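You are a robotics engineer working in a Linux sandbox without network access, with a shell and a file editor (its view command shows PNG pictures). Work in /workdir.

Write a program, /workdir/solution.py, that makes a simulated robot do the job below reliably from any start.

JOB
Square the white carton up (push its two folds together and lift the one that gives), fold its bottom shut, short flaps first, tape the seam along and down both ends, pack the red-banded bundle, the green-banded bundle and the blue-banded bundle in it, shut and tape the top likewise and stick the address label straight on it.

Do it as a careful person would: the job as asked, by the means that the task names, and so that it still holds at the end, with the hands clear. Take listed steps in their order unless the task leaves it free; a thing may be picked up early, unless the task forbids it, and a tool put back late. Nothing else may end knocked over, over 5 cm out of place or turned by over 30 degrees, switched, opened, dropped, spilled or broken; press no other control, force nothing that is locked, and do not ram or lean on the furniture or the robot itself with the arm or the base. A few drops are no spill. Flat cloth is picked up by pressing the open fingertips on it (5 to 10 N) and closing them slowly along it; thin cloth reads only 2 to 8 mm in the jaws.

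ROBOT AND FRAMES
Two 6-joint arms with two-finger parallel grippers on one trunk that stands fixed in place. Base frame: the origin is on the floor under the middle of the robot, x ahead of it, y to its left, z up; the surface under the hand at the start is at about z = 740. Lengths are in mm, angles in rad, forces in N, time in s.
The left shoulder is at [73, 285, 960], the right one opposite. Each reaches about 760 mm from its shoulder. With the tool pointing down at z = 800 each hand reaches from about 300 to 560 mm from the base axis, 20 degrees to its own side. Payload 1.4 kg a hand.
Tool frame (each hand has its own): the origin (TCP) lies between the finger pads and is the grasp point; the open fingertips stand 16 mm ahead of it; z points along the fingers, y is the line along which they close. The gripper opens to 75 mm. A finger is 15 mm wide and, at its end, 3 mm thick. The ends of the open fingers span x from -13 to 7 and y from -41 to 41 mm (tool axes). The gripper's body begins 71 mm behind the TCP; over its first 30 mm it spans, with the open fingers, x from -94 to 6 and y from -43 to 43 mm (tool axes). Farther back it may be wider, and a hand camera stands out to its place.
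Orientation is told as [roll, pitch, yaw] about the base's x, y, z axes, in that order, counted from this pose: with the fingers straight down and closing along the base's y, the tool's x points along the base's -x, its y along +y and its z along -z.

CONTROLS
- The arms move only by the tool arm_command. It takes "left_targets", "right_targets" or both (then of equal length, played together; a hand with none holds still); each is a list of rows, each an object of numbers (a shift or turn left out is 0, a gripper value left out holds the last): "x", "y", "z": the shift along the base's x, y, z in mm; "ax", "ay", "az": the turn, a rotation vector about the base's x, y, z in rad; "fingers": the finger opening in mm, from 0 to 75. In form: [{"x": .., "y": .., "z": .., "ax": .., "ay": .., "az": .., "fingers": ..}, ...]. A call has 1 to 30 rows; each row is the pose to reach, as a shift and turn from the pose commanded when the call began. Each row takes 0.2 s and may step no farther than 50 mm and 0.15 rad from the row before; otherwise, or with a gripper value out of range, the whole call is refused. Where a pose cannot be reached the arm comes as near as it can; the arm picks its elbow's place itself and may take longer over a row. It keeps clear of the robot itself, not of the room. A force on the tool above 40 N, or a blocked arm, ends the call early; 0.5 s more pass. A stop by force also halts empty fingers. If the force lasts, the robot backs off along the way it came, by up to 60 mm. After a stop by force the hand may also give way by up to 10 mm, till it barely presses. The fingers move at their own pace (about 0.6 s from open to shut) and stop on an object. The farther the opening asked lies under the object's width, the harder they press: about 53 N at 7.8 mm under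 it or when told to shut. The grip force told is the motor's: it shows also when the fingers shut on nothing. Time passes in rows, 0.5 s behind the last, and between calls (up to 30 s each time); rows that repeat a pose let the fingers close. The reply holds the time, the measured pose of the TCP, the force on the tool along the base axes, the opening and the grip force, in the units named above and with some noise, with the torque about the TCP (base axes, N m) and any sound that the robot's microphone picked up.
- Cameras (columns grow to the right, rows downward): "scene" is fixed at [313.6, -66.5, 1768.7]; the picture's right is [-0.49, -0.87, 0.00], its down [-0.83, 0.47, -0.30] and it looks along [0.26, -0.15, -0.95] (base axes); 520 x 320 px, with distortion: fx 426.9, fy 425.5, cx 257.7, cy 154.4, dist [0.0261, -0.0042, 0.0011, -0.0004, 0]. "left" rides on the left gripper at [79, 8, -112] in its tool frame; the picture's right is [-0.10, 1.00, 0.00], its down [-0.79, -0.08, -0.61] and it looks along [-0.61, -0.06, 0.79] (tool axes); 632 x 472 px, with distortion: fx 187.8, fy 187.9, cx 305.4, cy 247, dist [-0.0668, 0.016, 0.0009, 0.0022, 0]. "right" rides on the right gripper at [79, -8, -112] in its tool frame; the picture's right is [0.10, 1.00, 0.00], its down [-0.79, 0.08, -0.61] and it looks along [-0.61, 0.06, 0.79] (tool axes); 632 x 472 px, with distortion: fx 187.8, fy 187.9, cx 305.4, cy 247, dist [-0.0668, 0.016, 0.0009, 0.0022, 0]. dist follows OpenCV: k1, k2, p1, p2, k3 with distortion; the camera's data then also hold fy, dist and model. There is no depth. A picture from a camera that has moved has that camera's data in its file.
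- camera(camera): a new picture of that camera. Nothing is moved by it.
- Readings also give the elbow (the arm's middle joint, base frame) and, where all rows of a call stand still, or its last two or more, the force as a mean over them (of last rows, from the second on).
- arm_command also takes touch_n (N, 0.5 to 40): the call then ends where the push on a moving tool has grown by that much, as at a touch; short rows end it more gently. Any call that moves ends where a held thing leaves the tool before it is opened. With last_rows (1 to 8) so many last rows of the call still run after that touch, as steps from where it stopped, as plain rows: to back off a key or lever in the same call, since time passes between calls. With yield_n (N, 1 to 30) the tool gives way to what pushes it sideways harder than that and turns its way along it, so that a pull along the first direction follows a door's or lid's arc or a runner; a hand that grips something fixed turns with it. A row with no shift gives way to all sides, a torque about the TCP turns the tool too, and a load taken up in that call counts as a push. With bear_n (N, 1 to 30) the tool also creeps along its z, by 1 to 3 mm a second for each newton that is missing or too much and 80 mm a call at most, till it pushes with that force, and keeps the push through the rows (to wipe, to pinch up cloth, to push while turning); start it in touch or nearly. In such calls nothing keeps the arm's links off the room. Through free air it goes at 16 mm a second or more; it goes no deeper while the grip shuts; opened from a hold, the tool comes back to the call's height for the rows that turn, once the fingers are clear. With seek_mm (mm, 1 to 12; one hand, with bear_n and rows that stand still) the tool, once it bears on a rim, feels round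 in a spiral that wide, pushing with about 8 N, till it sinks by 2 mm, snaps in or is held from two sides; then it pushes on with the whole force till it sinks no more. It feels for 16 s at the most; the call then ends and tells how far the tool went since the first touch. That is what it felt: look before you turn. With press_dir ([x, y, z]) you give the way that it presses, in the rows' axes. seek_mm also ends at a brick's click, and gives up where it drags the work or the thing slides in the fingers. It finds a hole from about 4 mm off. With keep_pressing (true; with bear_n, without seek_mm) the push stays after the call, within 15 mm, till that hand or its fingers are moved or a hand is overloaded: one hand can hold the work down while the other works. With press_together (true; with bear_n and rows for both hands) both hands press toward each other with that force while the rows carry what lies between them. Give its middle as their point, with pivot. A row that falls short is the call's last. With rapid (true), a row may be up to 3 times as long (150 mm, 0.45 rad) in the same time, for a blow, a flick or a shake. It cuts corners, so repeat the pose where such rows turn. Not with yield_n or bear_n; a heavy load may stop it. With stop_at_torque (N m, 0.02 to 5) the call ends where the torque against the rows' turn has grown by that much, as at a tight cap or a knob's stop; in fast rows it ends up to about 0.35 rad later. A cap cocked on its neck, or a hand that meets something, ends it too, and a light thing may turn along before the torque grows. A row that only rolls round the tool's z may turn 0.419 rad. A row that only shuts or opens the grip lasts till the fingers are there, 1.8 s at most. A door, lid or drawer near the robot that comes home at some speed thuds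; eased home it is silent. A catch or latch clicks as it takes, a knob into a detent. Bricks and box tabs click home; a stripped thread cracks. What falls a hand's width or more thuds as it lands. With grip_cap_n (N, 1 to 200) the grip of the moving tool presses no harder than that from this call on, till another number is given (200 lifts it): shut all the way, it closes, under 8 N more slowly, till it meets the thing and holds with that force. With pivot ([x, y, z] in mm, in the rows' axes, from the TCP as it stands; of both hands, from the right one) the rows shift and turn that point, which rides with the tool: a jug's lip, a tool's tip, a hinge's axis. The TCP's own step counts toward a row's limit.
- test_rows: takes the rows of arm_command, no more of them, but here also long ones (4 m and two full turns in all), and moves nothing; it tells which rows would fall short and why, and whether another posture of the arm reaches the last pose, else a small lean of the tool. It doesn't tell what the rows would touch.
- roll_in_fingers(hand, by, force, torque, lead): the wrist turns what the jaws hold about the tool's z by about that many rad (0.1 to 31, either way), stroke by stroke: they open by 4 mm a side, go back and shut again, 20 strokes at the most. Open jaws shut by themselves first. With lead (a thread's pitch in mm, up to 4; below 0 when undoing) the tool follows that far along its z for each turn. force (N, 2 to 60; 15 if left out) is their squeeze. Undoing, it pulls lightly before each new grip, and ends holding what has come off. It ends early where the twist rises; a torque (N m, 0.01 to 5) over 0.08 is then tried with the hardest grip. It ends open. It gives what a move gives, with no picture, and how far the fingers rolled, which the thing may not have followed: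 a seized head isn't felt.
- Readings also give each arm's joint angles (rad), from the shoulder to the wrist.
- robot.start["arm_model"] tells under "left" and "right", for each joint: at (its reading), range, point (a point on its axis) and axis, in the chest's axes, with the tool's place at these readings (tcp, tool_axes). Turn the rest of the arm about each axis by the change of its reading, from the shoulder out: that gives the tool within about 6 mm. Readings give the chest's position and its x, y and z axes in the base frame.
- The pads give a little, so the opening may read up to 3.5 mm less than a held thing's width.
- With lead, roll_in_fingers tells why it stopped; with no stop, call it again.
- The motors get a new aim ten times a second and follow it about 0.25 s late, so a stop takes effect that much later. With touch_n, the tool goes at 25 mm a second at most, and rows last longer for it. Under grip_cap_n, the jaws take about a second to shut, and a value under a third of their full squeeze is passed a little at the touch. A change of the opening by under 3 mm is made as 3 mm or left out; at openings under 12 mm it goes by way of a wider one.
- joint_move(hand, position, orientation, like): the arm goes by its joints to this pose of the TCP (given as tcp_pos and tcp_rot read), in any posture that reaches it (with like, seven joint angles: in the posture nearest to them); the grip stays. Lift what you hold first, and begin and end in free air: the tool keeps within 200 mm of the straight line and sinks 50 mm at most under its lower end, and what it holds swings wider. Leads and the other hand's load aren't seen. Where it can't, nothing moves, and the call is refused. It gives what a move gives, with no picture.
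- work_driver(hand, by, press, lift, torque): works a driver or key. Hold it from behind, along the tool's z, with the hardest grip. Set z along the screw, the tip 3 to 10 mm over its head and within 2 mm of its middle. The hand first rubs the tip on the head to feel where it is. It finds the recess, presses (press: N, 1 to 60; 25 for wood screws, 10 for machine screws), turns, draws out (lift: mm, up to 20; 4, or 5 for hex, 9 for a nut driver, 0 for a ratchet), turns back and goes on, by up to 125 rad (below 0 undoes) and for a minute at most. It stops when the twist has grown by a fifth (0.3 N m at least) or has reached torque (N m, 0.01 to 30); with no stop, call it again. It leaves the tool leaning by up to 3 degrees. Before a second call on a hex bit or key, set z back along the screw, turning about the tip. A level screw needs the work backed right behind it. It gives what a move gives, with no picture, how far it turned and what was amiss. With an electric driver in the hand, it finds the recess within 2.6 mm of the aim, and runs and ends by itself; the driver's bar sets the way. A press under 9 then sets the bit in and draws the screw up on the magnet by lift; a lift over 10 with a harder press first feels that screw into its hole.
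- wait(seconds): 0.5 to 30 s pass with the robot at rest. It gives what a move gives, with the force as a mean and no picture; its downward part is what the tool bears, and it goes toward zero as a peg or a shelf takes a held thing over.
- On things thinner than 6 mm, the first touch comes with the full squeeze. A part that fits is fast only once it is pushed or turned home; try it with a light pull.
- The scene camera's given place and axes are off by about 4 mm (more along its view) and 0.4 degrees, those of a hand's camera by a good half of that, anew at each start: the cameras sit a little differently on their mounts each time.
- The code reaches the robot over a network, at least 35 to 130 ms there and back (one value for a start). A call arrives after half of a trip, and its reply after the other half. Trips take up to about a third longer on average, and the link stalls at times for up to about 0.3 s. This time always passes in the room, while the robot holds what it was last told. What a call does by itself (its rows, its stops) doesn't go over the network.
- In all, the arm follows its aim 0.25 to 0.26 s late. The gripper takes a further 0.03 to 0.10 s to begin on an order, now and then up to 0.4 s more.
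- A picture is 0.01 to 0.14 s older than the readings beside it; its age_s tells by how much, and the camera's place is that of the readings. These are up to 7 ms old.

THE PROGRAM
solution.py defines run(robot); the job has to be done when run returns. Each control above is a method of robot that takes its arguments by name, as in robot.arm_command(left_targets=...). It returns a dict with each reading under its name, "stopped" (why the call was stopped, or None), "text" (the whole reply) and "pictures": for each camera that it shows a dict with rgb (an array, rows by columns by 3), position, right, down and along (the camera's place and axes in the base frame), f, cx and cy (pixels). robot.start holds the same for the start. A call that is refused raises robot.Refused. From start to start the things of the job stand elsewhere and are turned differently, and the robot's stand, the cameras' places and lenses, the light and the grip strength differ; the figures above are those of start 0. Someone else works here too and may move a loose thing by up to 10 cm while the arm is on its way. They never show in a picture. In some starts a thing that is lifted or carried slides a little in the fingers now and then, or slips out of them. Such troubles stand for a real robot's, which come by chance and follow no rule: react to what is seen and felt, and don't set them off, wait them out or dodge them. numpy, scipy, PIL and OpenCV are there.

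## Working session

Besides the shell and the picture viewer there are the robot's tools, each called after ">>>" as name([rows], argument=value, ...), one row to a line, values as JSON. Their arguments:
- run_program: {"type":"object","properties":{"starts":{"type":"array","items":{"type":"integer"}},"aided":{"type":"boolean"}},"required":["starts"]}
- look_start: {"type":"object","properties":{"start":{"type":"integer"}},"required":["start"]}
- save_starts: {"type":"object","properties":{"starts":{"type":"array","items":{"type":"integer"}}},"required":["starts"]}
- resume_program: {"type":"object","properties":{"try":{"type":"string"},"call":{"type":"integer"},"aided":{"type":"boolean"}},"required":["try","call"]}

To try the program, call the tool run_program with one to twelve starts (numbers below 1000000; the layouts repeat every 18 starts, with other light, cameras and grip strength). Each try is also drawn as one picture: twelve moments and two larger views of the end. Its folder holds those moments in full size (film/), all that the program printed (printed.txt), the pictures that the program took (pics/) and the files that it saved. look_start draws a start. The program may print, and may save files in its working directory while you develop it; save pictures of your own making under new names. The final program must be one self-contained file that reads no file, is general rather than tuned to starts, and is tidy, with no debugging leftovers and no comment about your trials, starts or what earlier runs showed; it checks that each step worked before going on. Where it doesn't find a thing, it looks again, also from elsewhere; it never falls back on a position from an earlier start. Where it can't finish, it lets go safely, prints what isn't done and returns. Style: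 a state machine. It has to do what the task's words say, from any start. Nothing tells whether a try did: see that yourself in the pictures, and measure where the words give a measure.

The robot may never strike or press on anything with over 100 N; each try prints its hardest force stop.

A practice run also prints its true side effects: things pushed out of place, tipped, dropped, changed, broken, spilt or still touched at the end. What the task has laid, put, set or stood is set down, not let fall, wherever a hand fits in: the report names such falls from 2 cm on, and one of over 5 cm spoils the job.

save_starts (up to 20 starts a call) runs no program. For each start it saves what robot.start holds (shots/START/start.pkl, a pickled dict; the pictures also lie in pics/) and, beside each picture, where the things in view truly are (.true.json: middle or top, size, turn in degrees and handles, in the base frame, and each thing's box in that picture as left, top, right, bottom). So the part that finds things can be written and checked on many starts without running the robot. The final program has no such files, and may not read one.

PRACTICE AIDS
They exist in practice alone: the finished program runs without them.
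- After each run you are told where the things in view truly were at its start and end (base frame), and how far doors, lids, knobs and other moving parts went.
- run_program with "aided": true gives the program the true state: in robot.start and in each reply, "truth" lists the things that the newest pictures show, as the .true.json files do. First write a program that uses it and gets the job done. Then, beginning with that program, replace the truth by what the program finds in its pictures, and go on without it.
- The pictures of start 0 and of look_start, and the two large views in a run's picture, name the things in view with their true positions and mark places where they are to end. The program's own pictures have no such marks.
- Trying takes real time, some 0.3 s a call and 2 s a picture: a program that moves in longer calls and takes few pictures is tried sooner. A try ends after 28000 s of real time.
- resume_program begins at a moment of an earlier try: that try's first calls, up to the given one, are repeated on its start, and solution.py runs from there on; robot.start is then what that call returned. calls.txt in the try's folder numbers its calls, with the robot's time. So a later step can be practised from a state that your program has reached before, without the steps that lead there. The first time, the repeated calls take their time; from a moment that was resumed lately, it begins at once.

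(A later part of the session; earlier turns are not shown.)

```bash
cd /workdir && cat src/a_core.py src/b_body.py
```

```text
import math
from collections import Counter
from contextlib import suppress
from functools import lru_cache
from itertools import product

import cv2
import numpy as np
from scipy.ndimage import map_coordinates, uniform_filter
from scipy.spatial.transform import Rotation

X, Y, Z = np.eye(3)
TABLE = 740.0
DEG = math.pi / 180


class Failed(Exception):
    """A step could not be done."""


class Stopped(Failed):
    """The robot has ended a move early."""


# ---------------------------------------------------------------- geometry

def norm(v):
    return np.linalg.norm(v, axis=-1)


def unit(v):
    v = np.asarray(v, float)
    return v / norm(v)[..., None]


def turn(v):
    """Rotation matrix of a rotation vector (or of an array of them)."""
    return Rotation.from_rotvec(np.asarray(v, float)).as_matrix()


def turn_of(R):
    return Rotation.from_matrix(R).as_rotvec()


def about(axis, angle):
    """Rotation matrices about one unit axis."""
    K = np.array([[0, -axis[2], axis[1]], [axis[2], 0, -axis[0]], [-axis[1], axis[0], 0]], float)
    angle = np.asarray(angle, float)[..., None, None]
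    return np.eye(3) + np.sin(angle) * K + (1 - np.cos(angle)) * (K @ K)


def wrap(angle):
    return (angle + math.pi) % (2 * math.pi) - math.pi


def axes(z, x=None, y=None):
    """Rotation matrix with this z axis and, as nearly as can be, this x or y axis."""
    z = unit(z)
    if x is None:
        x = np.cross(y, z)
    x = unit(x - z * np.dot(x, z))
    return np.column_stack([x, np.cross(z, x), z])


class Pose:
    """A rigid placement; p and R may carry leading array dimensions."""

    def __init__(self, p=(0, 0, 0), R=np.eye(3)):
        self.p, self.R = np.array(p, float), np.array(R, float)
        if self.p.shape != self.R.shape[:-1]:
            self.p = self.p + np.zeros(self.R.shape[:-1])
            self.R = self.R + np.zeros(self.p.shape + (3,))

    def __matmul__(self, other):
        return Pose(self.p + (self.R @ other.p[..., None])[..., 0], self.R @ other.R)

    def __add__(self, shift):
        return Pose(self.p + shift, self.R)

    def __getitem__(self, index):
        return Pose(self.p[index], self.R[index])

    def inverse(self):
        back = np.swapaxes(self.R, -1, -2)
        return Pose(-(back @ self.p[..., None])[..., 0], back)

    def at(self, points):
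        """Points of this frame in the outer frame."""
        points = np.asarray(points, float)
        if points.ndim == 1:
            return self.R @ points + self.p
        return points @ np.swapaxes(self.R, -1, -2) + self.p[..., None, :]

    def local(self, points):
        return (np.asarray(points, float) - self.p) @ self.R

    def nudged(self, change):
        """Shifted by change[:3] and turned by change[3:] (degrees), both in its own axes."""
        return self @ Pose(change[:3], turn(np.asarray(change[3:6]) * DEG))

    def toward(self, other, part):
        return Pose(self.p + part * (other.p - self.p), turn(part * turn_of(other.R @ self.R.T)) @ self.R)

    def gap(self, other):
        return norm(other.p - self.p), norm(turn_of(other.R @ self.R.T))


def stack(poses):
    return Pose([pose.p for pose in poses], [pose.R for pose in poses])


def join(*arrays):
    return Pose(np.concatenate([poses.p for poses in arrays]), np.concatenate([poses.R for poses in arrays]))


def placed(spot, R, point):
    """The pose in orientation R (or an array of them) that puts a point of its own on a spot."""
    return Pose(spot - R @ np.asarray(point, float), R)


def grid(*values):
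    """Every combination of the values, one to a row."""
    return np.stack(np.meshgrid(*values, indexing='ij'), -1).reshape(-1, len(values)).astype(float)


def span(reach, step):
    """Values about a step apart, from -reach to reach."""
    return np.linspace(-reach, reach, 2 * round(reach / step) + 1)


def slid(pose, change):
    """A pose shifted along the base's x and y and turned about the upright (degrees); or an array of such."""
    change = np.asarray(change, float)
    return Pose(pose.p + change[..., :3] * [1, 1, 0], about(Z, change[..., 2] * DEG) @ pose.R)


def flat_pose(x, y, yaw, z=TABLE):
    return Pose([x, y, z], about(Z, yaw))


def yaw_of(pose):
    return math.atan2(pose.R[1, 0], pose.R[0, 0])


class Block:
    """An oriented box that the arms keep clear of."""

    def __init__(self, pose, size):
        self.pose, self.half = pose, np.asarray(size, float) / 2

    def distance(self, points):
        d = np.abs(self.pose.local(points)) - self.half
        return norm(np.maximum(d, 0)) + np.minimum(d.max(-1), 0)

    def hides(self, eye, points):
        """Which of the points lie behind the block, seen from the eye."""
        origin, way = self.pose.local(eye), (points - eye) @ self.pose.R + 1e-9
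        a, b = (-self.half - origin) / way, (self.half - origin) / way
        enter, leave = np.minimum(a, b).max(-1), np.maximum(a, b).min(-1)
        return (enter < leave) & (leave > 0) & (enter < 1 - 5 / norm(way))


def block(pose, low, high):
    low, high = np.array(low, float), np.array(high, float)
    return Block(pose @ Pose((low + high) / 2), high - low)


def solve(residual, x, prior, scale, rounds=5):
    """Robust least squares; prior holds each unknown's spread about zero. Gives them and their doubt."""
    x, prior = np.array(x, float), np.asarray(prior, float)
    for k in range(rounds):
        r = residual(x)
        if k % 3 == 0:
            J = np.array([(residual(x + 0.01 * e) - r) / 0.01 for e in np.eye(len(x))]).T
        width = scale * max(1.0, 2.0 ** (rounds - 3 - k))
        weight = 1 / (width ** 2 + r ** 2)
        H = J.T @ (J * weight[:, None]) + np.diag(prior ** -2.0)
        x -= np.linalg.solve(H, J.T @ (weight * r) + x / prior ** 2)
    return x, np.sqrt(np.diag(np.linalg.inv(H)))


# ---------------------------------------------------------------- arm model

LOW = np.array([-2.583, -1.536, 0.035, -1.536, 0.035, -2.059])
HIGH = np.array([3.019, 2.059, 3.054, 1.536, 3.107, 2.059])
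STIFFNESS = np.array([80, 80, 80, 10, 10, 10.0])               # N m per rad, of the joint servos
FLEX = np.array([0.08, 0.08, 0.03, 0.35, 0.35, 0.35]) * DEG    # rad per N m, unseen by the encoders
PLAY = np.array([0, 0, 0, 0.13, 0.13, 0]) * DEG
SLACK, SLACK_PER_N = 56.0, 4.0                                 # an arm farther off its command counts as blocked
UPPER_ARM, FOREARM, ELBOW_BEND = 264.0, math.hypot(245, 60), math.atan2(60, 245)
WRIST_TO_TOOL = np.array([44.0, 0, 166.3])
LINK_RADII = (42, 42, 52, 48, 44, 40, 40, 42, 42, 33, 34)       # balls in the upper arm, the forearm and the wrist
LINKS = len(LINK_RADII)
TIP = np.array([0, 0, 16.0])
READ_UPRIGHT = np.diag([-1.0, 1.0, -1.0])
TILTS = turn(sorted((tilt for tilt in grid(*[span(18, 3) * DEG] * 3) if norm(tilt) < 20 * DEG), key=norm))


def hand_balls(opening):
    """The gripper and its camera as balls (x, y, z, radius) in the tool frame."""
    balls = []
    for side in (1, -1):
        for z, xs, r in ((14, (-6, 4), 2), (5, (-13, -4, 4), 3), (-7, (-22, -9, 3), 4.5), (-21, (-32, -15, 1), 7),
                         (-37, (-46, -24, -2), 10), (-58, (-80, -55, -30, -5), 14)):
            balls += [(x, side * (opening / 2 + r), z, r) for x in xs]
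        balls += [(x, side * 26, -86, 19) for x in (-77, -44, -11)]
    balls += [(x, 0, -86, 19) for x in (-77, -11)] + [(-44, 0, z, 35) for z in (-120, -155, -190)]
    balls += [(10, 0, -125, 14), (40, 0, -125, 14), (82, -9, -120, 24), (82, 9, -120, 24)]
    return np.array(balls, float)


class Arm:
    """One arm: its kinematics, what was last read from it, and how far these readings are off."""

    def __init__(self, name):
        self.name, self.side = name, 1 if name == 'left' else -1
        self.base = np.array([60.0, 300.0 * self.side, 960.0])
        self.tool_axes = np.array([[1.0, 0, 0], [0, 0, -self.side], [0, self.side, 0]])
        self.errors = np.zeros(15)      # joint zeros (deg), base shift (mm), camera mount (mm, deg)
        self.fingers = 75.0
        self.hold()
        self.trim = np.zeros(6)
        self.q = self.angles = self.read = self.sent = self.aim = self.force = self.opening = self.mount = None

    def hold(self, grip=None, balls=(), weight=0.0):
        """Notes what the hand holds: the tool's pose in its frame, balls that fill it, and its weight."""
        self.load, self.held = np.reshape(balls, (-1, 4)).astype(float), 0.0 if grip is None else self.opening
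        self.grasp, self.weight = grip, (0.0, TIP)
        if grip is not None:
            self.load[:, :3] = grip.local(self.load[:, :3])
            self.weight = (weight, grip.local(0 * X))

    def chain(self, q):
        """Tool pose, joint places and joint axes for joint angles (or an array of them)."""
        q = np.asarray(q, float)
        R0 = about(Z, -self.side * q[..., 0])
        R1, R2, R3 = (R0 @ about(Y, q[..., 1:k].sum(-1)) for k in (2, 3, 4))
        R4 = R3 @ about(-self.side * X, q[..., 4])
        R = R4 @ about(Y, q[..., 5]) @ self.tool_axes
        shoulder = self.base + 20 * R0[..., 0]
        elbow = shoulder + UPPER_ARM * R1[..., 2]
        wrist = elbow + R2 @ np.array([-60.0, 0, 245])
        cross = wrist + 74 * R3[..., 2]
        places = np.stack([shoulder - 20 * R0[..., 0], shoulder, elbow, wrist, cross, cross], -2)
        ways = np.stack([-self.side * R0[..., 2], R0[..., 1], R0[..., 1], R0[..., 1],
                         -self.side * R3[..., 0], R4[..., 1]], -2)
        return Pose(cross + R @ WRIST_TO_TOOL, R), places, ways

    def tool(self, q):
        return self.chain(q)[0]

    @staticmethod
    def outreach(q):
        """How far the wrist's crossing lies in front of the arm's first axis; 0 for an elbow near straight."""
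        upper, fore = q[..., 1], q[..., 1] + q[..., 2] - ELBOW_BEND
        out = 20 + UPPER_ARM * np.sin(upper) + FOREARM * np.sin(fore) + 74 * np.sin(q[..., 1:4].sum(-1))
        return out * (fore - upper > 0.2)

    def joints(self, pose):
        """Joint angles for a tool pose (or an array of them), and their least room to a limit."""
        d = pose.p - pose.R @ WRIST_TO_TOOL - self.base
        heading = np.arctan2(d[..., 1], d[..., 0])
        R = about(Z, -heading) @ pose.R
        q4 = np.arccos(np.clip(-self.side * R[..., 1, 2], -1, 1))
        pitch = np.arctan2(R[..., 0, 2], R[..., 2, 2])
        roll = about(-self.side * X, -q4) @ about(Y, -pitch) @ R @ self.tool_axes.T
        out = np.hypot(d[..., 0], d[..., 1]) - 20 - 74 * np.sin(pitch)
        up = d[..., 2] - 74 * np.cos(pitch)
        c = (out ** 2 + up ** 2 - UPPER_ARM ** 2 - FOREARM ** 2) / (2 * UPPER_ARM * FOREARM)
        bend = np.arccos(np.clip(c, -1, 1))
        q1 = np.arctan2(out, up) - np.arctan2(FOREARM * np.sin(bend), UPPER_ARM + FOREARM * np.cos(bend))
        q2 = bend + ELBOW_BEND
        q = np.stack([-self.side * heading, q1, q2, wrap(pitch - q1 - q2), q4,
                      np.arctan2(roll[..., 0, 2], roll[..., 0, 0])], -1)
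        room = np.minimum(np.minimum(q - LOW, HIGH - q).min(-1), 0.7 * (bend - 0.29) - 3 * np.maximum(c - 1, 0))
        return q, room

    def torques(self, q, force, point):
        """Joint torques (N m) that a force at a point of the tool gives."""
        tool, places, ways = self.chain(q)
        levers = tool.at(point)[..., None, :] - places
        return (ways * np.cross(levers, np.asarray(force)[..., None, :])).sum(-1) / 1000

    def reckoned(self, q, torque):
        """The force on the tool that the robot reckons from these joint torques."""
        tool, places, ways = self.chain(q)
        return np.linalg.lstsq(np.hstack([np.cross(ways, tool.p - places) / 1000, ways]), torque, rcond=None)[0][:3]

    def give(self, q, force, point):
        """How the command has to lie off the tool for a force at one of its points."""
        return self.tool(q + self.torques(q, force, point) * (1 / STIFFNESS + FLEX)).p - self.tool(q).p

    def strain(self, q, force, point):
        """The part of the slack that a force uses up."""
        return (norm(self.give(q, force, point)) - SLACK_PER_N * norm(force)) / SLACK

    def sag(self, q, outside=0.0):
        """How far the links bend beyond the encoders, under their weight and outside torques."""
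        tool, places, ways = self.chain(q)
        masses = ((1.24, (places[1] + places[2]) / 2), (0.85, (places[2] + places[3]) / 2),
                  (0.46, 0.3 * places[3] + 0.7 * places[4]), (0.35, tool.at([-44, 0, -160])),
                  (0.6, tool.at([-35, 0, -90])))
        torque = np.zeros(6) + outside
        for k, (mass, centre) in enumerate(masses):
            torque[:k + 2] += (ways * np.cross(centre - places, -9.81e-3 * mass * Z)).sum(-1)[:k + 2]
        return FLEX * torque + PLAY * np.tanh(torque / 0.05)

    def order(self, q, torque=0.0):
        """The joint command that holds the arm at q, carries its load and exerts these torques."""
        torque = torque + self.torques(q, self.weight[0] * Z, self.weight[1])
        return q - self.sag(q, -torque) + torque / STIFFNESS + self.trim

    def row(self, pose, fingers):
        """A row of arm_command that leads to a pose."""
        values = np.r_[pose.p - self.sent.p, turn_of(pose.R @ self.sent.R.T)]
        row = dict(zip(('x', 'y', 'z', 'ax', 'ay', 'az'), map(float, values)))
        if fingers is not None:
            row['fingers'] = self.fingers = float(fingers)
        return row

    def bent(self):
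        """The joints as read, with the bending that the present load gives."""
        strain = self.q - self.joints(self.sent)[0]
        strain -= np.clip(strain, -0.7 * DEG, 0.7 * DEG)
        return self.q + self.sag(self.q, strain * STIFFNESS)

    def true_pose(self, bent=None, errors=None):
        bent = self.bent() if bent is None else bent
        errors = self.errors if errors is None else errors
        return self.tool(bent + errors[:6] * DEG) + errors[6:9]

    def reach(self, pose):
        """The readings at which the tool truly stands at this pose, and their room to the limits."""
        q, room = self.joints(pose + -self.errors[6:9])
        q = q - self.errors[:6] * DEG
        return q, np.minimum(room, np.minimum(q - LOW, HIGH - q).min(-1))

    def attainable(self, pose, point=TIP):
        """A pose, tilted about a point of the tool as little as it takes to be within reach."""
        if self.reach(pose)[1] > -0.015:
            return pose
        poses = placed(pose.at(point), TILTS @ pose.R, point)
        fit = self.reach(poses)[1] > 0
        if not fit.any():
            raise Failed(f'the {self.name} arm cannot reach {np.round(pose.p)}')
        return poses[fit.argmax()]

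    def balls(self, q, opening=None, load=None, as_read=False):
        """Centres and radii of balls that fill the arm and its load, for readings q."""
        errors = self.errors * (not as_read)
        tool, places, ways = self.chain(np.asarray(q) + errors[:6] * DEG)
        hand = np.vstack([hand_balls(self.fingers if opening is None else opening),
< truncated lines 353-437 >
...ether it was taken."""
        angles = Rotation.from_matrix(pose.R @ READ_UPRIGHT).as_euler('xyz')
        with suppress(self.robot.Refused):
            reply = self.note(self.robot.joint_move(hand=arm.name, position=pose.p.tolist(), orientation=angles.tolist(),
                                                    like=list(arm.angles)))
            arm.sent = arm.read if reply['stopped'] else pose
        return arm.sent is pose

    def rebase(self, arm):
        """Commands an arm to stay where it is, so that its command is known again after a stop."""
        arm.sent, arm.trim = arm.read, np.zeros(6)
        arm.aim = Step(arm.true_pose())
        self.by_joints(arm, arm.tool(np.clip(arm.order(arm.reach(arm.aim.pose)[0]), LOW + 0.01, HIGH - 0.01)))

    def command(self, arm, step):
        """The joint command that brings about a step, with as much of its push as the slack allows."""
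        q = arm.reach(step.pose)[0]
        if not np.any(step.push):
            return arm.order(q)
        behind = np.clip(-lag(arm) @ unit(arm.aim.push), 0, 15) if np.any(arm.aim.push) else 0
        used = (arm.tool(arm.order(q)).p - step.pose.p) @ unit(arm.give(q, step.push, step.point)) + behind / 2
        strain = arm.strain(q, step.push, step.point) / max(1 - used / SLACK, 0.3)
        return arm.order(q, arm.torques(q, step.push / (1 if arm.held else max(strain, 1)), step.point))

    def play(self, paths, **options):
        """Sends rows of (joint command, opening), 30 to a call. Gives the reason of a stop, or None."""
        rows = {arm: [(arm.sent, None)] for arm in paths}
        for k in range(max(map(len, paths.values()))):
            aims = {arm: path[min(k, len(path) - 1)] for arm, path in paths.items()}
            legs = {arm: (rows[arm][-1][0], arm.tool(np.clip(q, LOW, HIGH))) for arm, (q, _) in aims.items()}
            count = max(1, math.ceil(max(np.max(np.divide(a.gap(b), (49, 0.147))) for a, b in legs.values())))
            for arm, (a, b) in legs.items():
                rows[arm] += [(a.toward(b, (n + 1) / count), aims[arm][1]) for n in range(count)]
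        if arm.held and not np.any(arm.aim.push) and norm(rows[arm][-1][0].p - arm.aim.pose.p) > SLACK + 11:
            while len(rows[arm]) > 1 and self.by_joints(arm, rows[arm][1][0]):      # rows would end as blocked
                del rows[arm][0]
        for first in range(1, len(rows[arm]), 30):
            targets = {arm.name + '_targets': [arm.row(*aim) for aim in own[first:first + 30]] for arm, own in rows.items()}
            reply = self.note(self.robot.arm_command(**targets, **options))
            for arm, own in rows.items():
                arm.sent = own[first:first + 30][-1][0]
            stopped = reply['stopped'] or next((key for key in reply if 'out of reach' in key), None)
            emptied = [arm for arm in paths if arm.opening < 0.7 * arm.held]
            for arm in emptied:
                arm.hold()
            pressing = {arm: [arm.aim] for arm in self.arms if arm not in paths and arm.aim.push is not None}
            for arm in self.arms if reply['stopped'] else paths if stopped else ():
                self.rebase(arm)
            if reply['stopped'] and pressing:       # a stop ends the other hand's push too
                self.follow(pressing, 60)
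            if emptied:
                raise Failed(f'something has slipped from the {emptied[0].name} hand')
            if stopped:
                return stopped
        return None

    def follow(self, steps, speed=120.0, **options):
        """Takes one or both tools along straight lines through their steps, in time with each other."""
        steps = {arm: [Step(arm.attainable(step.pose, step.point), step.push, step.fingers, step.point) for step in own]
                 for arm, own in steps.items()}
        paths = {arm: [] for arm in steps}
        before = {arm: (arm.aim.pose, arm.joints(arm.sent)[0]) for arm in steps}
        for k in range(max(map(len, steps.values()))):
            legs, count = {}, 1
            for arm, own in steps.items():
                step = own[min(k, len(own) - 1)]
                (start, q0), q1 = before[arm], self.command(arm, step)
                legs[arm] = (start, step, q0 - arm.reach(start)[0], q1 - arm.reach(step.pose)[0])
                for mm, rad in (start.gap(step.pose), arm.tool(q0).gap(arm.tool(q1))):
                    count = max(count, math.ceil(max(mm, 200 * rad) / min(0.2 * speed, 40)),
                                math.ceil(rad / 0.12))
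                strain = norm(arm.tool(q1).p - step.pose.p) - norm(arm.tool(q0).p - start.p)
                count = max(count, math.ceil(strain / 6))
                before[arm] = (step.pose, q1)
            for arm, (start, step, extra0, extra1) in legs.items():
                for part in np.arange(1, count + 1) / count:
                    q = arm.reach(start.toward(step.pose, part))[0]
                    paths[arm].append((q + extra0 + part * (extra1 - extra0), step.fingers))
        for arm, own in steps.items():
            arm.aim = own[-1]
        stopped = self.play(paths, **options)
        if stopped and 'touch_n' not in options:
            raise Stopped('a move was cut short: ' + stopped)
        return stopped

    def move(self, arm, pose, fingers=None, push=None, point=TIP, speed=120.0, **options):
        return self.follow({arm: [Step(pose, push, fingers, point)]}, speed, **options)

    def shift(self, arm, by, **options):
        return self.move(arm, arm.aim.pose + by, **options)

    def grip(self, arm, fingers, **options):
        """Opens or shuts the fingers where they are, and gives the opening reached."""
        if fingers > 0:
            arm.hold()
        self.play({arm: [(arm.joints(arm.sent)[0], fingers)] * 2}, **options)
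        return arm.opening

    def settle(self, arm, within=0.8, tries=3):
        """Works off what joint friction leaves between the aim and the tool, in free air."""
        aim = arm.aim
        for _ in range(tries):
            now = arm.true_pose()
            change = arm.reach(aim.pose)[0] - arm.reach(now)[0]
            part = min(1.0, (28 - norm(arm.force)) / (norm(arm.reckoned(arm.q, STIFFNESS * change)) + 1))
            if norm(now.at(TIP) - aim.pose.at(TIP)) < within or part < 0.1:
                break
            arm.trim = np.clip(arm.trim + part * change, -0.04, 0.04)
            try:
                self.follow({arm: [aim]})
            except Stopped:
                self.follow({arm: [aim]}, 60)
                break

    # ------------------------------------------------------------ finding a way

    @staticmethod
    def body_room(arm, q, opening=None, load=None):
        """The least distance of the arm at readings q from the trunk and from its own upper links."""
        centres, radii = arm.balls(q, opening, load, as_read=True)
        least = (SHELF.distance(centres[..., 3:, :]) - radii[3:] + 7 * (radii[3:] < 8)).min(-1)
        for part in (MAST, *FEET):
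            least = np.minimum(least, (part.distance(centres[..., 6:, :]) - radii[6:]).min(-1) - 4)
        own = norm(centres[..., LINKS:, None, :] - centres[..., None, :5, :]) - radii[LINKS:, None] - (70, 70, 52, 28, 24)
        shoulder = norm(centres[..., LINKS:, :] - arm.base) - radii[LINKS:] - 75
        return np.minimum(least, np.minimum(own.min((-1, -2)), shoulder.min(-1)))

    def clearance(self, arm, q, opening=None, load=None, ignore=(), other_q=None, touching=False):
        """The least distance of the arm at readings q from the table, the things and the robot."""
        centres, radii = arm.balls(q, opening, load)
        if touching:
            radii[LINKS:LINKS + len(NEAR_TIP)] -= NEAR_TIP
        least = np.minimum((centres[..., 2] - radii).min(-1) - TABLE, self.body_room(arm, q, opening, load))
        for name, thing in self.things.items():
            if not name.startswith(tuple(ignore)):
                least = np.minimum(least, (thing.distance(centres) - radii).min(-1))
        if 'arm' not in ignore:
            other = self.other(arm)
            places = [other.q, other.joints(other.sent)[0]] if other_q is None else other_q
            least = np.minimum(least, apart((centres, radii), other.balls(places)))
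        return least

    def rate(self, arm, poses, push=None, point=TIP, **options):
        """Scores an array of poses by their room to the joint limits and to things; below 0 is unfit."""
        q, room = arm.reach(poses)
        score = np.minimum(room / 0.15, 1)
        fit = room > 0
        if fit.any():
            parts = np.array_split(q[fit], fit.sum() // 300 + 1)
            free = np.concatenate([self.clearance(arm, part, **options) for part in parts])
            if push is not None:
                sent = q[fit] + arm.torques(q[fit], np.broadcast_to(push, poses.p.shape)[fit], point) / STIFFNESS
                free = np.minimum(free, self.body_room(arm, sent, options.get('opening')))
            score[fit] = np.minimum(score[fit], free / 20)
        return score

    @staticmethod
    def sequence(scores, turns=TURNS, stiff=0.5):
        """The numbers of the orientations, one for each array of scores, that score best and differ least."""
        fit = [np.flatnonzero(score > max(score.max() - 0.6, -0.5)) for score in scores]
        if not all(map(len, fit)):
            raise Failed('no posture fits')
        cost, came = (1 - scores[0][fit[0]]) ** 2, []
        for score, before, now in zip(scores[1:], fit, fit[1:]):
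            apart = (3 - turns[now].reshape(-1, 9) @ turns[before].reshape(-1, 9).T)    # about the angle squared
            total = cost + stiff * apart * (1 + 4 * apart)
            came.append(total.argmin(1))
            cost = total.min(1) + (1 - score[now]) ** 2
        path = [int(cost.argmin())]
        for back in came[::-1]:
            path.append(back[path[-1]])
        chosen = [among[k] for among, k in zip(fit, path[::-1])]
        return chosen, min(score[k] for score, k in zip(scores, chosen))

    def way(self, arm, goal, margin, ignore, barred):
        """Corners of a free path in joint space from the arm's aim to the goal, shunning barred postures."""
        start = arm.reach(arm.aim.pose)[0]
        ends = np.array([start, goal])
        at_ends = np.minimum(self.clearance(arm, ends, ignore=ignore) - 1, margin)
        lever = np.array([550, 550, 420, 260, 190, 120])
        least_out = min(arm.outreach(ends).min() - 20, 110)

        def free(a, b):
            q = np.linspace(a, b, int(np.abs(b - a) @ lever / 14) + 2)
            away = norm((q[:, None] - ends) * lever)
            need = np.minimum(margin, (at_ends + 0.12 * away).min(-1))
            if any((norm((q - one) * lever) < np.minimum(away.min(-1), 110)).any() for one in barred):
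                return False
            return (arm.outreach(q) >= least_out).all() and all(
                (self.clearance(arm, q[k::4], ignore=ignore) >= need[k::4]).all() for k in range(min(4, len(q))))

        if free(start, goal):
            return [start, goal]
        trees = [[(start, None)], [(goal, None)]]
        for tree, end in zip(trees, ends):
            tool = arm.tool(end)
            for retreat in (Z, -tool.R[:, 2], unit(Z - tool.R[:, 2] + 1e-6)):
                parent = 0
                for q, room in zip(*arm.joints(stack([tool + far * retreat for far in (40, 80, 130)]))):
                    if room < 0 or not free(tree[parent][0], q):
                        break
                    tree.append((q, parent))
                    parent = len(tree) - 1
        for k in range(1500):
            spread, margin = 0.25 + k / 500, max(margin * 0.9985, 3)
            target = np.clip(start + self.random.random() * (goal - start) + self.random.normal(0, spread, 6),
                             LOW + 0.05, HIGH - 0.05)
            target[0] = np.clip(target[0], ends[:, 0].min() - 0.5, ends[:, 0].max() + 0.5)
            joined = []
            for tree in (trees if k % 2 else trees[::-1]):
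                near = int(norm((np.array([node[0] for node in tree]) - target) * lever).argmin())
                if not joined:
                    target = tree[near][0] + (target - tree[near][0]) * min(
                        1.0, self.random.uniform(40, 200) / norm((target - tree[near][0]) * lever))
                if not free(tree[near][0], target):
                    break
                tree.append((target, near))
                joined.append(tree)
            if len(joined) == 2:
                halves = []
                for tree in trees:
                    index, half = len(tree) - 1, []
                    while index is not None:
                        half.append(tree[index][0])
                        index = tree[index][1]
                    halves.append(half)
                path = halves[0][::-1] + halves[1][1:]
                for _ in range(40):
                    i, j = sorted(self.random.integers(0, len(path) - 1, 2))
                    a, b = (path[n] + self.random.random() * (path[n + 1] - path[n]) for n in (i, j))
                    if i < j and free(a, b):
                        path[i + 1:j + 1] = [a, b]
                return path
        raise Failed(f'no free way for the {arm.name} arm')

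    def travel(self, arm, pose, fingers=None, margin=18.0, ignore=(), pace=1.0):
        """Goes to a pose through free air, around whatever is known to be in the way."""
        pose, barred = arm.attainable(pose), []
        goal = arm.reach(pose)[0]
        for _ in range(3):
            corners = self.way(arm, goal, margin + 12 * len(barred), ignore, barred)
            dense = np.vstack([np.linspace(a, b, int(np.abs(b - a).max() / 0.004) + 2)
                               for a, b in zip(corners, corners[1:])])
            if not self.run_along(arm, dense, fingers, pace):
                arm.aim = Step(pose)
                return
            barred.append(arm.q)
            reached = int(norm(dense - arm.q).argmin())
            self.run_along(arm, dense[max(reached - 45, 0):reached + 1][::-1], None, pace)
        raise Failed(f'the {arm.name} arm is stopped on its way')

    def run_along(self, arm, dense, fingers, pace):
        """Plays a densely given path in joint space, easing in and out."""
        tools = arm.tool(np.vstack([dense[:1], dense]))
        angles = norm(turn_of(tools.R[1:] @ np.swapaxes(tools.R[:-1], -1, -2)))
        rows = np.cumsum(np.maximum(norm(np.diff(tools.p, axis=0)) / ROW_MM, angles / ROW_RAD)) / pace
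        marks = np.linspace(0, rows[-1], math.ceil(rows[-1]) + 1)
        marks = np.r_[marks[min(1, len(marks) - 1)] / 2, marks[1:-1], max(rows[-1] - 0.2, 0), rows[-1]]
        arm.trim, arm.aim = np.zeros(6), Step(arm.true_pose(dense[-1]))
        path = [dense[min(np.searchsorted(rows, mark), len(dense) - 1)] for mark in np.sort(marks)]
        return self.play({arm: [(arm.order(q), fingers) for q in path]})
```

```bash
cd /workdir && tail -8 src/a_core.py; sed -n 1,82p src/b_body.py
```

```text
        tool, places, ways = self.chain(np.asarray(q) + errors[:6] * DEG)
        hand = np.vstack([hand_balls(self.fingers if opening is None else opening),
                          self.load if load is None else load])
        links = [places[..., a, :] * (1 - t) + places[..., a + 1, :] * t
                 for a, t in ((1, 0.45), (1, 0.7), (1, 1), (2, 0.25), (2, 0.5), (2, 0.75), (3, 0.6))]
        links += [places[..., a, :] + self.side * far * ways[..., a, :] for a, far in ((3, 22), (3, -22), (4, 48), (4, 70))]
        centres = np.concatenate([np.stack(links, -2), tool.at(hand[:, :3])], -2) + errors[6:9]
        return centres, np.r_[LINK_RADII, hand[:, 3]]


# ---------------------------------------------------------------- moving

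SHELF_TOP = 856.0
SHELF = block(Pose(), (-130, -432, 815), (163, 432, SHELF_TOP))
FEET = [block(Pose(), (10, y - 45, SHELF_TOP), (125, y + 45, 930)) for y in (-300, 300)]
MAST = block(Pose(), (-125, -62, SHELF_TOP), (-16, 62, 1800))
ROW_MM, ROW_RAD = 46.0, 0.135
NO_LOAD = np.zeros((0, 4))
NEAR_TIP = np.clip(20 + 0.3 * hand_balls(0)[:, 2], 0, None)     # room that the fingers need not keep at work


def all_turns(directions=200, rolls=12):
    """Orientations spread evenly over all that there are."""
    k = np.arange(directions) + 0.5
    up, around = 1 - 2 * k / directions, k * math.pi * (3 - math.sqrt(5))
    ring = np.sqrt(1 - up ** 2)
    frames = np.array([axes(z, x=X) for z in np.column_stack([ring * np.cos(around), ring * np.sin(around), up])])
    return (frames[:, None] @ about(Z, np.arange(rolls) * 2 * math.pi / rolls)).reshape(-1, 3, 3)


TURNS = all_turns()


def padded(radii):
    """The radii of an arm's balls with the room that the robot keeps between its arms' links."""
    return radii + np.where(radii >= 35, 24, np.where(radii >= 19, 14, 4))


def apart(balls, others):
    """The room between an arm's balls, for each of its postures, and the other's in any of theirs."""
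    (centres, radii), spots = balls, others[0].reshape(-1, 3)
    squares = (centres ** 2).sum(-1)[..., None] + (spots ** 2).sum(-1) - 2 * centres @ spots.T
    gaps = np.sqrt(np.maximum(squares, 0)) - np.resize(padded(others[1]), len(spots)) - padded(radii)[:, None]
    return gaps.min((-1, -2))


class Step:
    """Where the tool is to be, the force that it is to exert at a point of it, and the opening."""

    def __init__(self, pose, push=None, fingers=None, point=TIP):
        self.pose, self.push, self.fingers, self.point = pose, push, fingers, point


def lag(arm):
    """How far the working point of a tool stands off its aim."""
    return arm.true_pose().at(arm.aim.point) - arm.aim.pose.at(arm.aim.point)


class Body:
    """Both arms, moved in terms of where the tools truly are."""

    def __init__(self, robot):
        self.robot = robot
        self.left, self.right = Arm('left'), Arm('right')
        self.arms = (self.left, self.right)
        self.things = {}
        self.random = np.random.default_rng(1)
        self.note(robot.start)
        for arm in self.arms:
            arm.fingers, arm.sent = min(arm.opening, 75.0), arm.read
            arm.aim = Step(arm.true_pose())

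    def other(self, arm):
        return self.right if arm is self.left else self.left

    def note(self, reply):
        for arm in self.arms:
            if arm.name + '_tcp_pos' in reply:
                R = Rotation.from_euler('xyz', reply[arm.name + '_tcp_rot']).as_matrix() @ READ_UPRIGHT
                arm.read = Pose(reply[arm.name + '_tcp_pos'], R)
                arm.q = arm.joints(arm.read)[0]
                arm.force = np.array(reply[arm.name + '_contact_force'], float)
                arm.opening, arm.angles = reply[arm.name + '_opening'], reply[arm.name + '_joint angles']
        return reply

    def by_joints(self, arm, pose):
        """Commands a pose close to the present one by the arm's joints. Tells whether it was taken."""
        angles = Rotation.from_matrix(pose.R @ READ_UPRIGHT).as_euler('xyz')
        with suppress(self.robot.Refused):
            reply = self.note(self.robot.joint_move(hand=arm.name, position=pose.p.tolist(), orientation=angles.tolist(),
```

```bash
cd /workdir && cat src/l_gun.py src/l_tape.py
```

```text
# ---------------------------------------------------------------- handling the tape gun

GUN_MIDDLE = Pose([-31.4, -6.2, 0])
GUN_BALLS = np.array([(*about(Z, k * 60 * DEG) @ (26 * X), 30) for k in range(6)]
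                     + [(110, -62, z, 13) for z in (-16, 0, 16)] + [(70, -35, z, 18) for z in (-12, 12)]
                     + [(x, -24, 0, 16) for x in range(-70, -181, -22)])
WORKING_GRIPS = grid((-80, -88), (-6, -3, 0, 4), (0, -10, 10), [0])
OTHER_GRIPS = grid((-80, -92, -105, -120, -140, -165), span(40, 10), (0, -10, 10, -20, 20, -30, 30), (0, 180))


def gun_grip(x=-86, tilt=0, roll=0, spin=0):
    """A grip of the gun's handle from its upper side; without spin, the camera is toward the hub."""
    R = about(X, roll * DEG) @ about(Y, -tilt * DEG) @ axes(-Z, x=X) @ about(Z, spin * DEG)
    return Pose([x, -24, 0], R) @ Pose(4 * Z)


def gun_scores(job, poses, grips):
    """Scores grips of the gun where it lies, and the way down to them."""
    options = dict(opening=50, load=NO_LOAD, touching=True, ignore=('arm', 'gun'))
    return np.minimum(*(job.rate(job.right, poses @ grips + height * Z, **options) for height in (0, 50)))


def grip_worth(job, pose, rows):
    """Scores rows of gun_grip's arguments for taking the gun up; the nearer to square and to the hub, the better."""
    grips, balls = stack([gun_grip(*row) for row in rows]), hand_balls(50)
    centres = grips.at(balls[:, :3])
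    room = (np.maximum(norm(centres[..., :2]) - 56, centres[..., 2] - 28) - balls[:, 3]).min(-1)    # to the roll
    score = np.minimum(np.minimum(gun_scores(job, pose, grips), (room - rows[:, 3] / 40) / 6), 0.8)
    return np.where(score > 0.1, score - np.abs(rows - [-84, -2, 0, 0]) @ [1 / 250, 1 / 200, 1 / 60, 0], -9)


def gun_places(job):
    """Free places for the gun round its home, and how far each is from it; 1 is out of place."""
    changes = grid(span(132, 12), span(132, 12), np.arange(-24, 85, 6))
    places = slid(job.gun_home @ GUN_MIDDLE, changes) @ GUN_MIDDLE.inverse()
    cost = np.maximum(norm(changes[:, :2]) / 50, np.abs(changes[:, 2]) / 30) + norm(changes) / 1000
    points, home = places.at(GUN_BALLS[:, :3]), job.gun_home.at(GUN_BALLS[:, :3])
    beyond = job.table.local(points)[..., 0].max(-1) - job.table.local(home)[:, 0].max()
    room = job.table_room(points[:, :11], ('gun',))
    free = (room > min(25, room[cost.argmin()] - 3)) & (beyond < 25)
    return places[free], cost[free]


def find_gun(job):
    """Looks for the gun where it was last, and then all over the table. If it was moved there, so is its home."""
    last, lay_there = job.gun, 'gun body' in job.things
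    shot = job.look_from(job.right, last.at(GUN.points[::4]), (220, 330), 0.75)
    pose, part = locate([shot], GUN, last, 125, 45, 12)
    if part < 0.45:
        pose, part = locate(overview(job), GUN, flat_pose(250, -500, 0, GUN_HEIGHT), (320, 300), 180, 14)
    if part < 0.4:
        raise Failed('the tape gun is lost')
    job.note_gun(pose)
    if not job.gun_home or lay_there and last.gap(pose)[0] > 25:
        job.gun_home = pose @ last.inverse() @ (job.gun_home or last)


def check_hold(job):
    job.see_hold(job.right, GUN, job.right.grasp, GUN_BALLS, 0.3)


def see_gun(job):
    """The gun's pose as seen from the hand that stands over it."""
    pose, part = locate([job.shot(job.right)], GUN, job.gun, 30, 10, 6, rise=5)
    if part < 0.35:
        raise Failed('the tape gun is not where it was')
    return pose


def pick_gun(job, x, tilt, roll, spin):
    arm, grip = job.right, gun_grip(x, tilt, roll, spin)
    job.travel(arm, job.gun @ grip + 55 * Z, 50)
    pose = see_gun(job)
    if spin:        # the hub is then seen edge on, which tells only how the gun lies sideways
        pose = pose @ Pose(pose.local(job.gun.p) * [1, 0, 1])
    if arm.reach(pose @ grip)[1] < -0.02:
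        raise Failed('the tape gun lies beyond this grip')
    job.move(arm, pose @ grip + 35 * Z)
    job.settle(arm, 1.5)
    job.move(arm, pose @ grip, speed=60)
    job.settle(arm, 2)
    if arm.true_pose().p[2] > arm.aim.pose.p[2] + 5 or not 17 < job.grip(arm, 0) < 29:
        job.grip(arm, 50)
        job.shift(arm, 55 * Z)
        raise Failed('the tape gun was not gripped')
    job.take(arm, 'gun', gun_grip(x, tilt, 0, spin), GUN_BALLS, 4)
    job.shift(arm, 25 * Z, speed=50)
    check_hold(job)


def lay_gun(job, goal):
    """Lays the gun down till the table bears it, and lets go."""
    arm = job.right
    job.travel(arm, goal @ arm.grasp + 25 * Z, margin=12, pace=0.7)
    check_hold(job)
    pose = goal @ arm.grasp
    job.move(arm, pose + 15 * Z)
    job.settle(arm, 3, 2)
    job.move(arm, pose, speed=40)
    job.move(arm, pose, push=-4.5 * Z, speed=40)
    job.grip(arm, 50)
    job.note_gun(goal)
    job.move(arm, pose + 55 * Z, speed=80)


def nearest_place(job, places, cost, hold):
    """The place of least cost at which the gun can be laid down with a hold, and that cost."""
    among = np.flatnonzero(job.right.reach(places @ hold)[1] > 0.04)
    among = among[np.argsort(cost[among])[:900]]
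    score = gun_scores(job, places[among], hold)
    total = np.where(score > 0.25, cost[among] + 0.3 * np.maximum(0.8 - score, 0), 9)
    return (places[among[total.argmin()]], total.min()) if len(among) else (None, 9)


def draw_gun(job, shifts, worth):
    """Slides the gun by the best of some shifts, with the fingertips on its roll."""
    pose, options = job.gun, []
    for number in np.argsort(-np.asarray(worth))[:4]:
        ease, tool = plan_draw(job, job.right, ('arm', 'gun'), pose.at(grid(span(16, 16), span(16, 16), [27])), shifts[number])
        options.append((ease + worth[number], tool, shifts[number]))
    score, tool, shift = max(options, key=lambda option: option[0], default=(-9,) * 3)
    job.trace('draw gun', round(score, 2), shift)
    if score < 0:
        raise Failed('the hand does not get at the tape gun')
    draw_along(job, job.right, tool, DRAW_OPENING, shift, 12, lambda: see_gun(job).p - pose.p)
    job.forget('gun')
    job.gun = pose + shift


def free_gun(job):
    """Draws the gun out from where no grip gets at its handle."""
    shifts = np.vstack([about(Z, np.arange(0, 360, 30) * DEG) @ (far * X) for far in (45, 75)])
    shifts = shifts[job.table_room((job.gun + shifts).at(GUN_BALLS[:11, :3]), ('gun',)) > 25]
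    draw_gun(job, shifts, [max(grip_worth(job, job.gun + shift, WORKING_GRIPS).max(),
                               grip_worth(job, job.gun + shift, OTHER_GRIPS).max() - 0.3) - norm(shift) / 500
                           for shift in shifts])


def move_gun(job, places, cost):
    """Takes the gun with any grip that serves, and lays it at the best of some places."""
    worth, options = grip_worth(job, job.gun, OTHER_GRIPS), []
    for number in np.argsort(-worth)[:40]:
        if worth[number] > -9:
            goal, price = nearest_place(job, places, cost, gun_grip(*OTHER_GRIPS[number] * [1, 1, 0, 1]))
            options.append((price - worth[number], goal, OTHER_GRIPS[number]))
    price, goal, row = min(options, key=lambda option: option[0], default=(9, None, None))
    job.trace('move gun', round(price, 2), row)
    if price > 5:
        free_gun(job)
    else:
        pick_gun(job, *row)
        lay_gun(job, goal)


def take_gun(job):
    """Takes the gun for taping; first it is turned, if the wrist does not reach round to that grip."""
    find_gun(job)
    worth = grip_worth(job, job.gun, WORKING_GRIPS)
    if worth.max() > 0.1:
        pick_gun(job, *WORKING_GRIPS[worth.argmax()])
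        return tape
    places, cost = gun_places(job)
    among = np.flatnonzero(job.right.reach(places @ gun_grip(tilt=-2))[1] > 0.16)
    among = among[np.argsort(cost[among])[:300]]
    among = among[gun_scores(job, places[among], gun_grip(tilt=-2)) > 0.8]
    move_gun(job, places[among], cost[among])
    return take_gun


def put_gun_down(job):
    goal, price = nearest_place(job, *gun_places(job), job.right.grasp)
    if price > 5:
        raise Failed('there is no place for the tape gun')
    lay_gun(job, goal)
    return check_tape


def return_gun(job):
    """Sees to it that the gun lies as it was found."""
    find_gun(job)
    shift, angle = (job.gun @ GUN_MIDDLE).gap(job.gun_home @ GUN_MIDDLE)
    if shift < 38 and angle < 24 * DEG or job.visits[return_gun] > 5:
        return reach_label
    if angle < 24 * DEG and job.visits[return_gun] > 1:
        home = (job.gun_home @ GUN_MIDDLE).p - (job.gun @ GUN_MIDDLE).p
        draw_gun(job, np.outer((1, 0.8, 0.6), home), (0.4, 0.3, 0.2))
    else:
        move_gun(job, *gun_places(job))
    return return_gun


# ---------------------------------------------------------------- taping

ROLLER, ROLLER_RADIUS = np.array([108.0, -59, 0]), 12.5
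TAPE_TRACK = [(140, -41, 85), (131, 22, 85), (25, 15, 82), (-104, 15, 18), (-133, 20, 10), (-126, -21, -10),
              (-126, -55, 0), (-126, -55, 45), (-160, -55, 40)]     # the roller's x and z, and the handle's rise


def gun_pose(x, z, rise):
    """The gun in the lid's frame, its handle leading to the left."""
    return placed([x, 0, z], about(Y, rise * DEG) @ about(X, math.pi / 2), ROLLER)


def held_balls(grip, balls):
    return np.column_stack([grip.local(balls[:, :3]), balls[:, 3]])


def taping_scores(job, poses):
    """Scores an array of poses of the standing carton for the gun's getting round it."""
    grip = gun_grip(tilt=-3)
    track = stack([Carton(Pose()).lid @ gun_pose(*mark) @ grip for mark in TAPE_TRACK])
    score = job.rate(job.right, poses[:, None] @ track, opening=22, load=held_balls(grip, GUN_BALLS),
                     ignore=('arm', 'carton')).min(1)
    rim = grid(span(113, 56), span(78, 78), (25, 75))
    foot = poses.at(rim) * [1, 1, 0] + (TABLE + rim[:, 2:]) * Z
    crossing = (poses.p[:, 1] + 235) / 100      # farther to the right, the forearms meet as the left end is taped
    return np.min([score, job.table_room(foot, ('carton',), 45) / 25, crossing], 0)


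def work_scores(job, poses):
    """Scores an array of poses of the standing carton for being packed, shut and taped there."""
    carton = Carton(Pose())
    tasks = [(job.left, [long_step(carton, side, angle, roll, 0).pose + 20 * Z * (angle == 0)
                         for side in LONG for angle, roll in ((0, 12), (90, 0))], 75),
             (job.right, [bridge_step(carton, 85, 0).pose, bridge_step(carton, 0, 0).pose,
                          latch_step(carton, 4, 0).pose], 0)]
    if poses.p[0, 2] < ON_FLAPS - 30:
        tasks.append((job.right, [packing_path(colour)[k] @ PACK_GRIPS[colour][0] for colour in BANDS for k in (0, -1)], 60))
    scores = [job.rate(arm, poses[:, None] @ stack(keys), opening=opening, load=NO_LOAD, ignore=('arm', 'carton')).min(1)
              for arm, keys, opening in tasks]
    return np.min(scores + [taping_scores(job, poses)], 0)


def work_place(job, height):
    """The best pose for the standing carton, with room for its being set down a little off."""
    xs, ys, yaws = range(380, 521, 14), range(-224, -83, 12), range(-104, -71, 4)
    poses = slid(Pose(height * Z), grid(xs, ys, yaws))
    score = np.clip(work_scores(job, poses), -0.5, 1).reshape(len(xs), len(ys), -1)
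    return poses[(uniform_filter(score, 3, mode='constant') + 0.3 * score).argmax()]


def swing(job):
    """Swings the shut carton about its left end, where the left hand holds it, if the gun would not get round it."""
    arm, carton, angles = job.right, job.carton, span(24, 2)
    pivot = Pose(carton.pose.at(-95 * X))
    swings = pivot @ Pose(R=about(Z, angles * DEG)) @ pivot.inverse()
    scores = np.minimum(taping_scores(job, swings @ carton.pose), 0.9)
    best = (uniform_filter(scores, 3) - np.abs(angles) / 200).argmax()
    job.trace('swing', np.round(scores[::2], 1), angles[best])
    if scores[angles == 0] > min(0.5, scores[best] - 0.15):
        return take_gun
    wall = carton.wall('front' if angles[best] > 0 else 'back')
    out = wall.R[:, 2]
    poses = join(*(placed(wall.at([0, up, BOARD + 10]) + 90 * carton.pose.R[:, 0], TURNS, TIP) for up in (0, 28)))
    gaps = hand_room(carton, poses, 0)
    poses = (poses + -gaps[:, None] * out)[gaps > -6]
    ways = join(poses[None] + 20 * out, swings[[best], None] @ poses)
    score = job.rate(arm, ways, opening=0, touching=True, ignore=('carton',)).min(0) - 0.2 * poses.R[:, :, 2] @ out
    pose = poses[score.argmax()]
    job.trace(score.max(), pose.R[:, 2])
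    job.travel(arm, pose + 20 * out, 0)
    job.move(arm, pose, speed=60)
    job.move(arm, swings[best] @ pose, push=-2 * out, speed=40)
    job.settle(arm, 4, 2)
    job.trace('swung')
    job.move(arm, swings[best] @ pose + 30 * out)
    job.note_carton(carton.at(swings[best] @ carton.pose))
    find_carton(job)
    return swing


def steadying_step(job, carton, steps):
    """The left fingertips press stiffly on the lid, near the seam and clear of some steps of the right arm."""
    (left, right), turns = job.arms, TURNS[TURNS[:, 2, 2] < -0.4]
    push = -13 * Z - 3.5 * carton.pose.R[:, 0]
    poses = join(*(placed(carton.lid.at(spot), turns, TIP) for spot in grid((-15, -45, -75), span(50, 25), [BOARD])))
    poses = poses[left.reach(poses + 45 * Z)[1] > 0.03]
    poses = poses[job.rate(left, poses, opening=0, touching=True, ignore=('arm',)) > 0.4]
    q, others = left.reach(poses)[0], right.reach(stack([step.pose for step in steps]))[0]
    sent = right.balls([*others, job.command(right, right.aim), *(job.command(right, step) for step in steps)],
                       load=NO_LOAD, as_read=True)
    room = job.clearance(left, q, 0, ignore=('carton',), other_q=others, touching=True)
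    for force in (push * Z, push):
        torque = left.torques(q, force, TIP)
        strain = left.give(q, torque) / MOST_GIVE
        ordered = q + torque / STIFFNESS / np.maximum(strain, 1)[:, None]
        room = np.minimum(room, apart(left.balls(ordered, 0, as_read=True), sent))
    aside = np.abs(carton.lid.local(poses.at(TIP))[:, 1])
    best = (np.minimum(room, 12) - np.maximum(10 * strain, 40 * strain - 30) - aside / 9).argmax()
    job.trace('steady', np.round([room.max(), room[best], strain[best]], 1), carton.lid.local(poses[best].at(TIP)))
    return Step(poses[best], push / max(strain[best], 1))


def tape(job):
    """Rolls the gun up the right end, along the seam and down the left end, and draws it off over its blade."""
    left, right = job.arms
    carton, felt = job.carton, np.zeros(3)
    along, wall, top = carton.pose.R[:, 0], HALF[0] + BOARD + ROLLER_RADIUS, BOARD + ROLLER_RADIUS

    def step(x, z, rise, sideways=0, down=0):
        """The roller's place and the handle's rise, with the pushes along the carton and down."""
        pose = carton.lid @ (gun_pose(x, z, rise) + felt) @ right.grasp
        return Step(pose, sideways * along - down * Z, point=right.grasp.local(ROLLER))

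    def roll(*marks):
        job.follow({right: [step(*mark) for mark in marks]}, 45)
        job.trace(*np.round(marks[-1]))
        if norm(lag(right)) > 28:
            raise Failed('the carton gives way under the gun')
        return np.clip(lag(right) @ carton.pose.R, -12, 12)

    def roll_steadied(push, mark):
        """Rolls on while the left hand pushes, as hard as the arms leave each other room for."""
        for part in (1, 0.85, 0.7, 0.5):
            with suppress(Stopped):
                job.follow({left: [Step(steady.pose, part * push)]}, 60)
                return roll(mark)
        raise Failed("the arms are in each other's way")

    def postures(*marks):
        return right.reach(stack([step(*mark).pose for mark in marks]))[0]

    if not holds_lid(job):
        raise Failed('the left hand has lost its hold on the flaps')
    job.travel(right, step(165, -30, 85).pose, pace=0.7)
    check_hold(job)
    roll((140, -41, 85))
    job.settle(right)
    job.move(left, left.aim.pose, push=2 * along - 12 * Z, point=PADDLE)
    felt[0] = roll((wall, -41, 85, -3), (wall, -41, 85, -7), (wall, -41, 85, -7))[0]
    roll((wall, -13, 85, -6.5, -1))
    job.move(left, left.aim.pose, push=-12 * Z, point=PADDLE)
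    roll((127, -13, 85), (131, 22, 85, 0, -1), (104, 22, 82))
    felt[2] = roll((104, top, 82), (104, top, 82, 0, 3))[2]
    felt[2] += roll((104, top, 82, 0, 7))[2] / 2
    roll((65, top, 82, -1, 7), (25, top, 82, -1, 7))

    job.follow({left: [Step(left.aim.pose), Step(left.aim.pose + (70 * Z - 40 * along))]}, 80)
    job.make_way(left, postures((25, top, 82), (-20, top, 60), (-65, top, 38), *TAPE_TRACK[3:]))
    ahead = roll((-20, top, 60, -1, 7), (-55, top, 43, -1, 7), (-82, top, 29, -1, 7))[0]
    roll((-101 - ahead, top, 18, -1, 7))
    roll((-106, 18, 18), (-133, 20, 10), (-133, -21, -10))
    job.settle(right)

    steady = steadying_step(job, carton, [step(-wall, -21, -10, 7.5), step(-wall, -55, 0, 7.5)])
    job.travel(left, steady.pose + 25 * Z, 0, margin=10)
    job.settle(left, 1.5)
    job.follow({left: [Step(steady.pose), Step(steady.pose, -4 * Z)]}, 60)
    felt[0] += roll_steadied(0.85 * steady.push * Z, (-wall, -21, -10, 3))[0]
    roll_steadied(steady.push, (-wall, -21, -10, 7.5))
    roll_steadied(steady.push, (-wall, -55, 0, 7.5, 1))
    roll((-wall, -55, 0))
    job.follow({left: [Step(steady.pose), Step(steady.pose + 45 * Z)]}, 80)
    job.make_way(left, postures((-wall, -55, 0), (-wall, -55, 25), *TAPE_TRACK[-2:]))
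    roll((-wall, -55, 52), (-160, -55, 45), (-190, -30, 35))
    return put_gun_down


def check_tape(job):
    """Sees that the lid stays shut by itself, and that the tape runs over it and down both ends."""
    job.rest(job.left)
    carton = find_carton(job, guesses=LID_GUESSES)
    if min(carton.angles[side, TOP] for side in LONG) < 80 * DEG:
        raise Failed('the tape does not keep the flaps shut')
    for arm, side in zip(job.arms[::-1], SHORT[::-1]):
        wall, across = carton.wall(side), span(42, 6)
        rows = [wall.at(grid(across, [up], [BOARD + 1])) for up in (15, 28)]
        rows += [carton.lid.at(grid([x * SIDES[side][0]], across, [BOARD + 1])) for x in (60, 90)]
        job.rest(job.other(arm))
        shot = job.look_from(arm, np.vstack(rows), (130, 230), 0.85, side=unit(wall.R[:, 2] + Z))
        colours = shot.colour_at(warmth, np.array(rows))
        brown = colours > middle(colours[:, [0, 1, -2, -1]]) + 0.25
        job.trace(side, brown.sum(1), np.isnan(colours).sum(1))
        if ((brown | np.isnan(colours)).sum(1) < 4).any():
            raise Failed(f'the tape does not run down the {side} end')
    job.seams = 1 + carton.taped
    return return_gun if carton.taped else turn_over
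```

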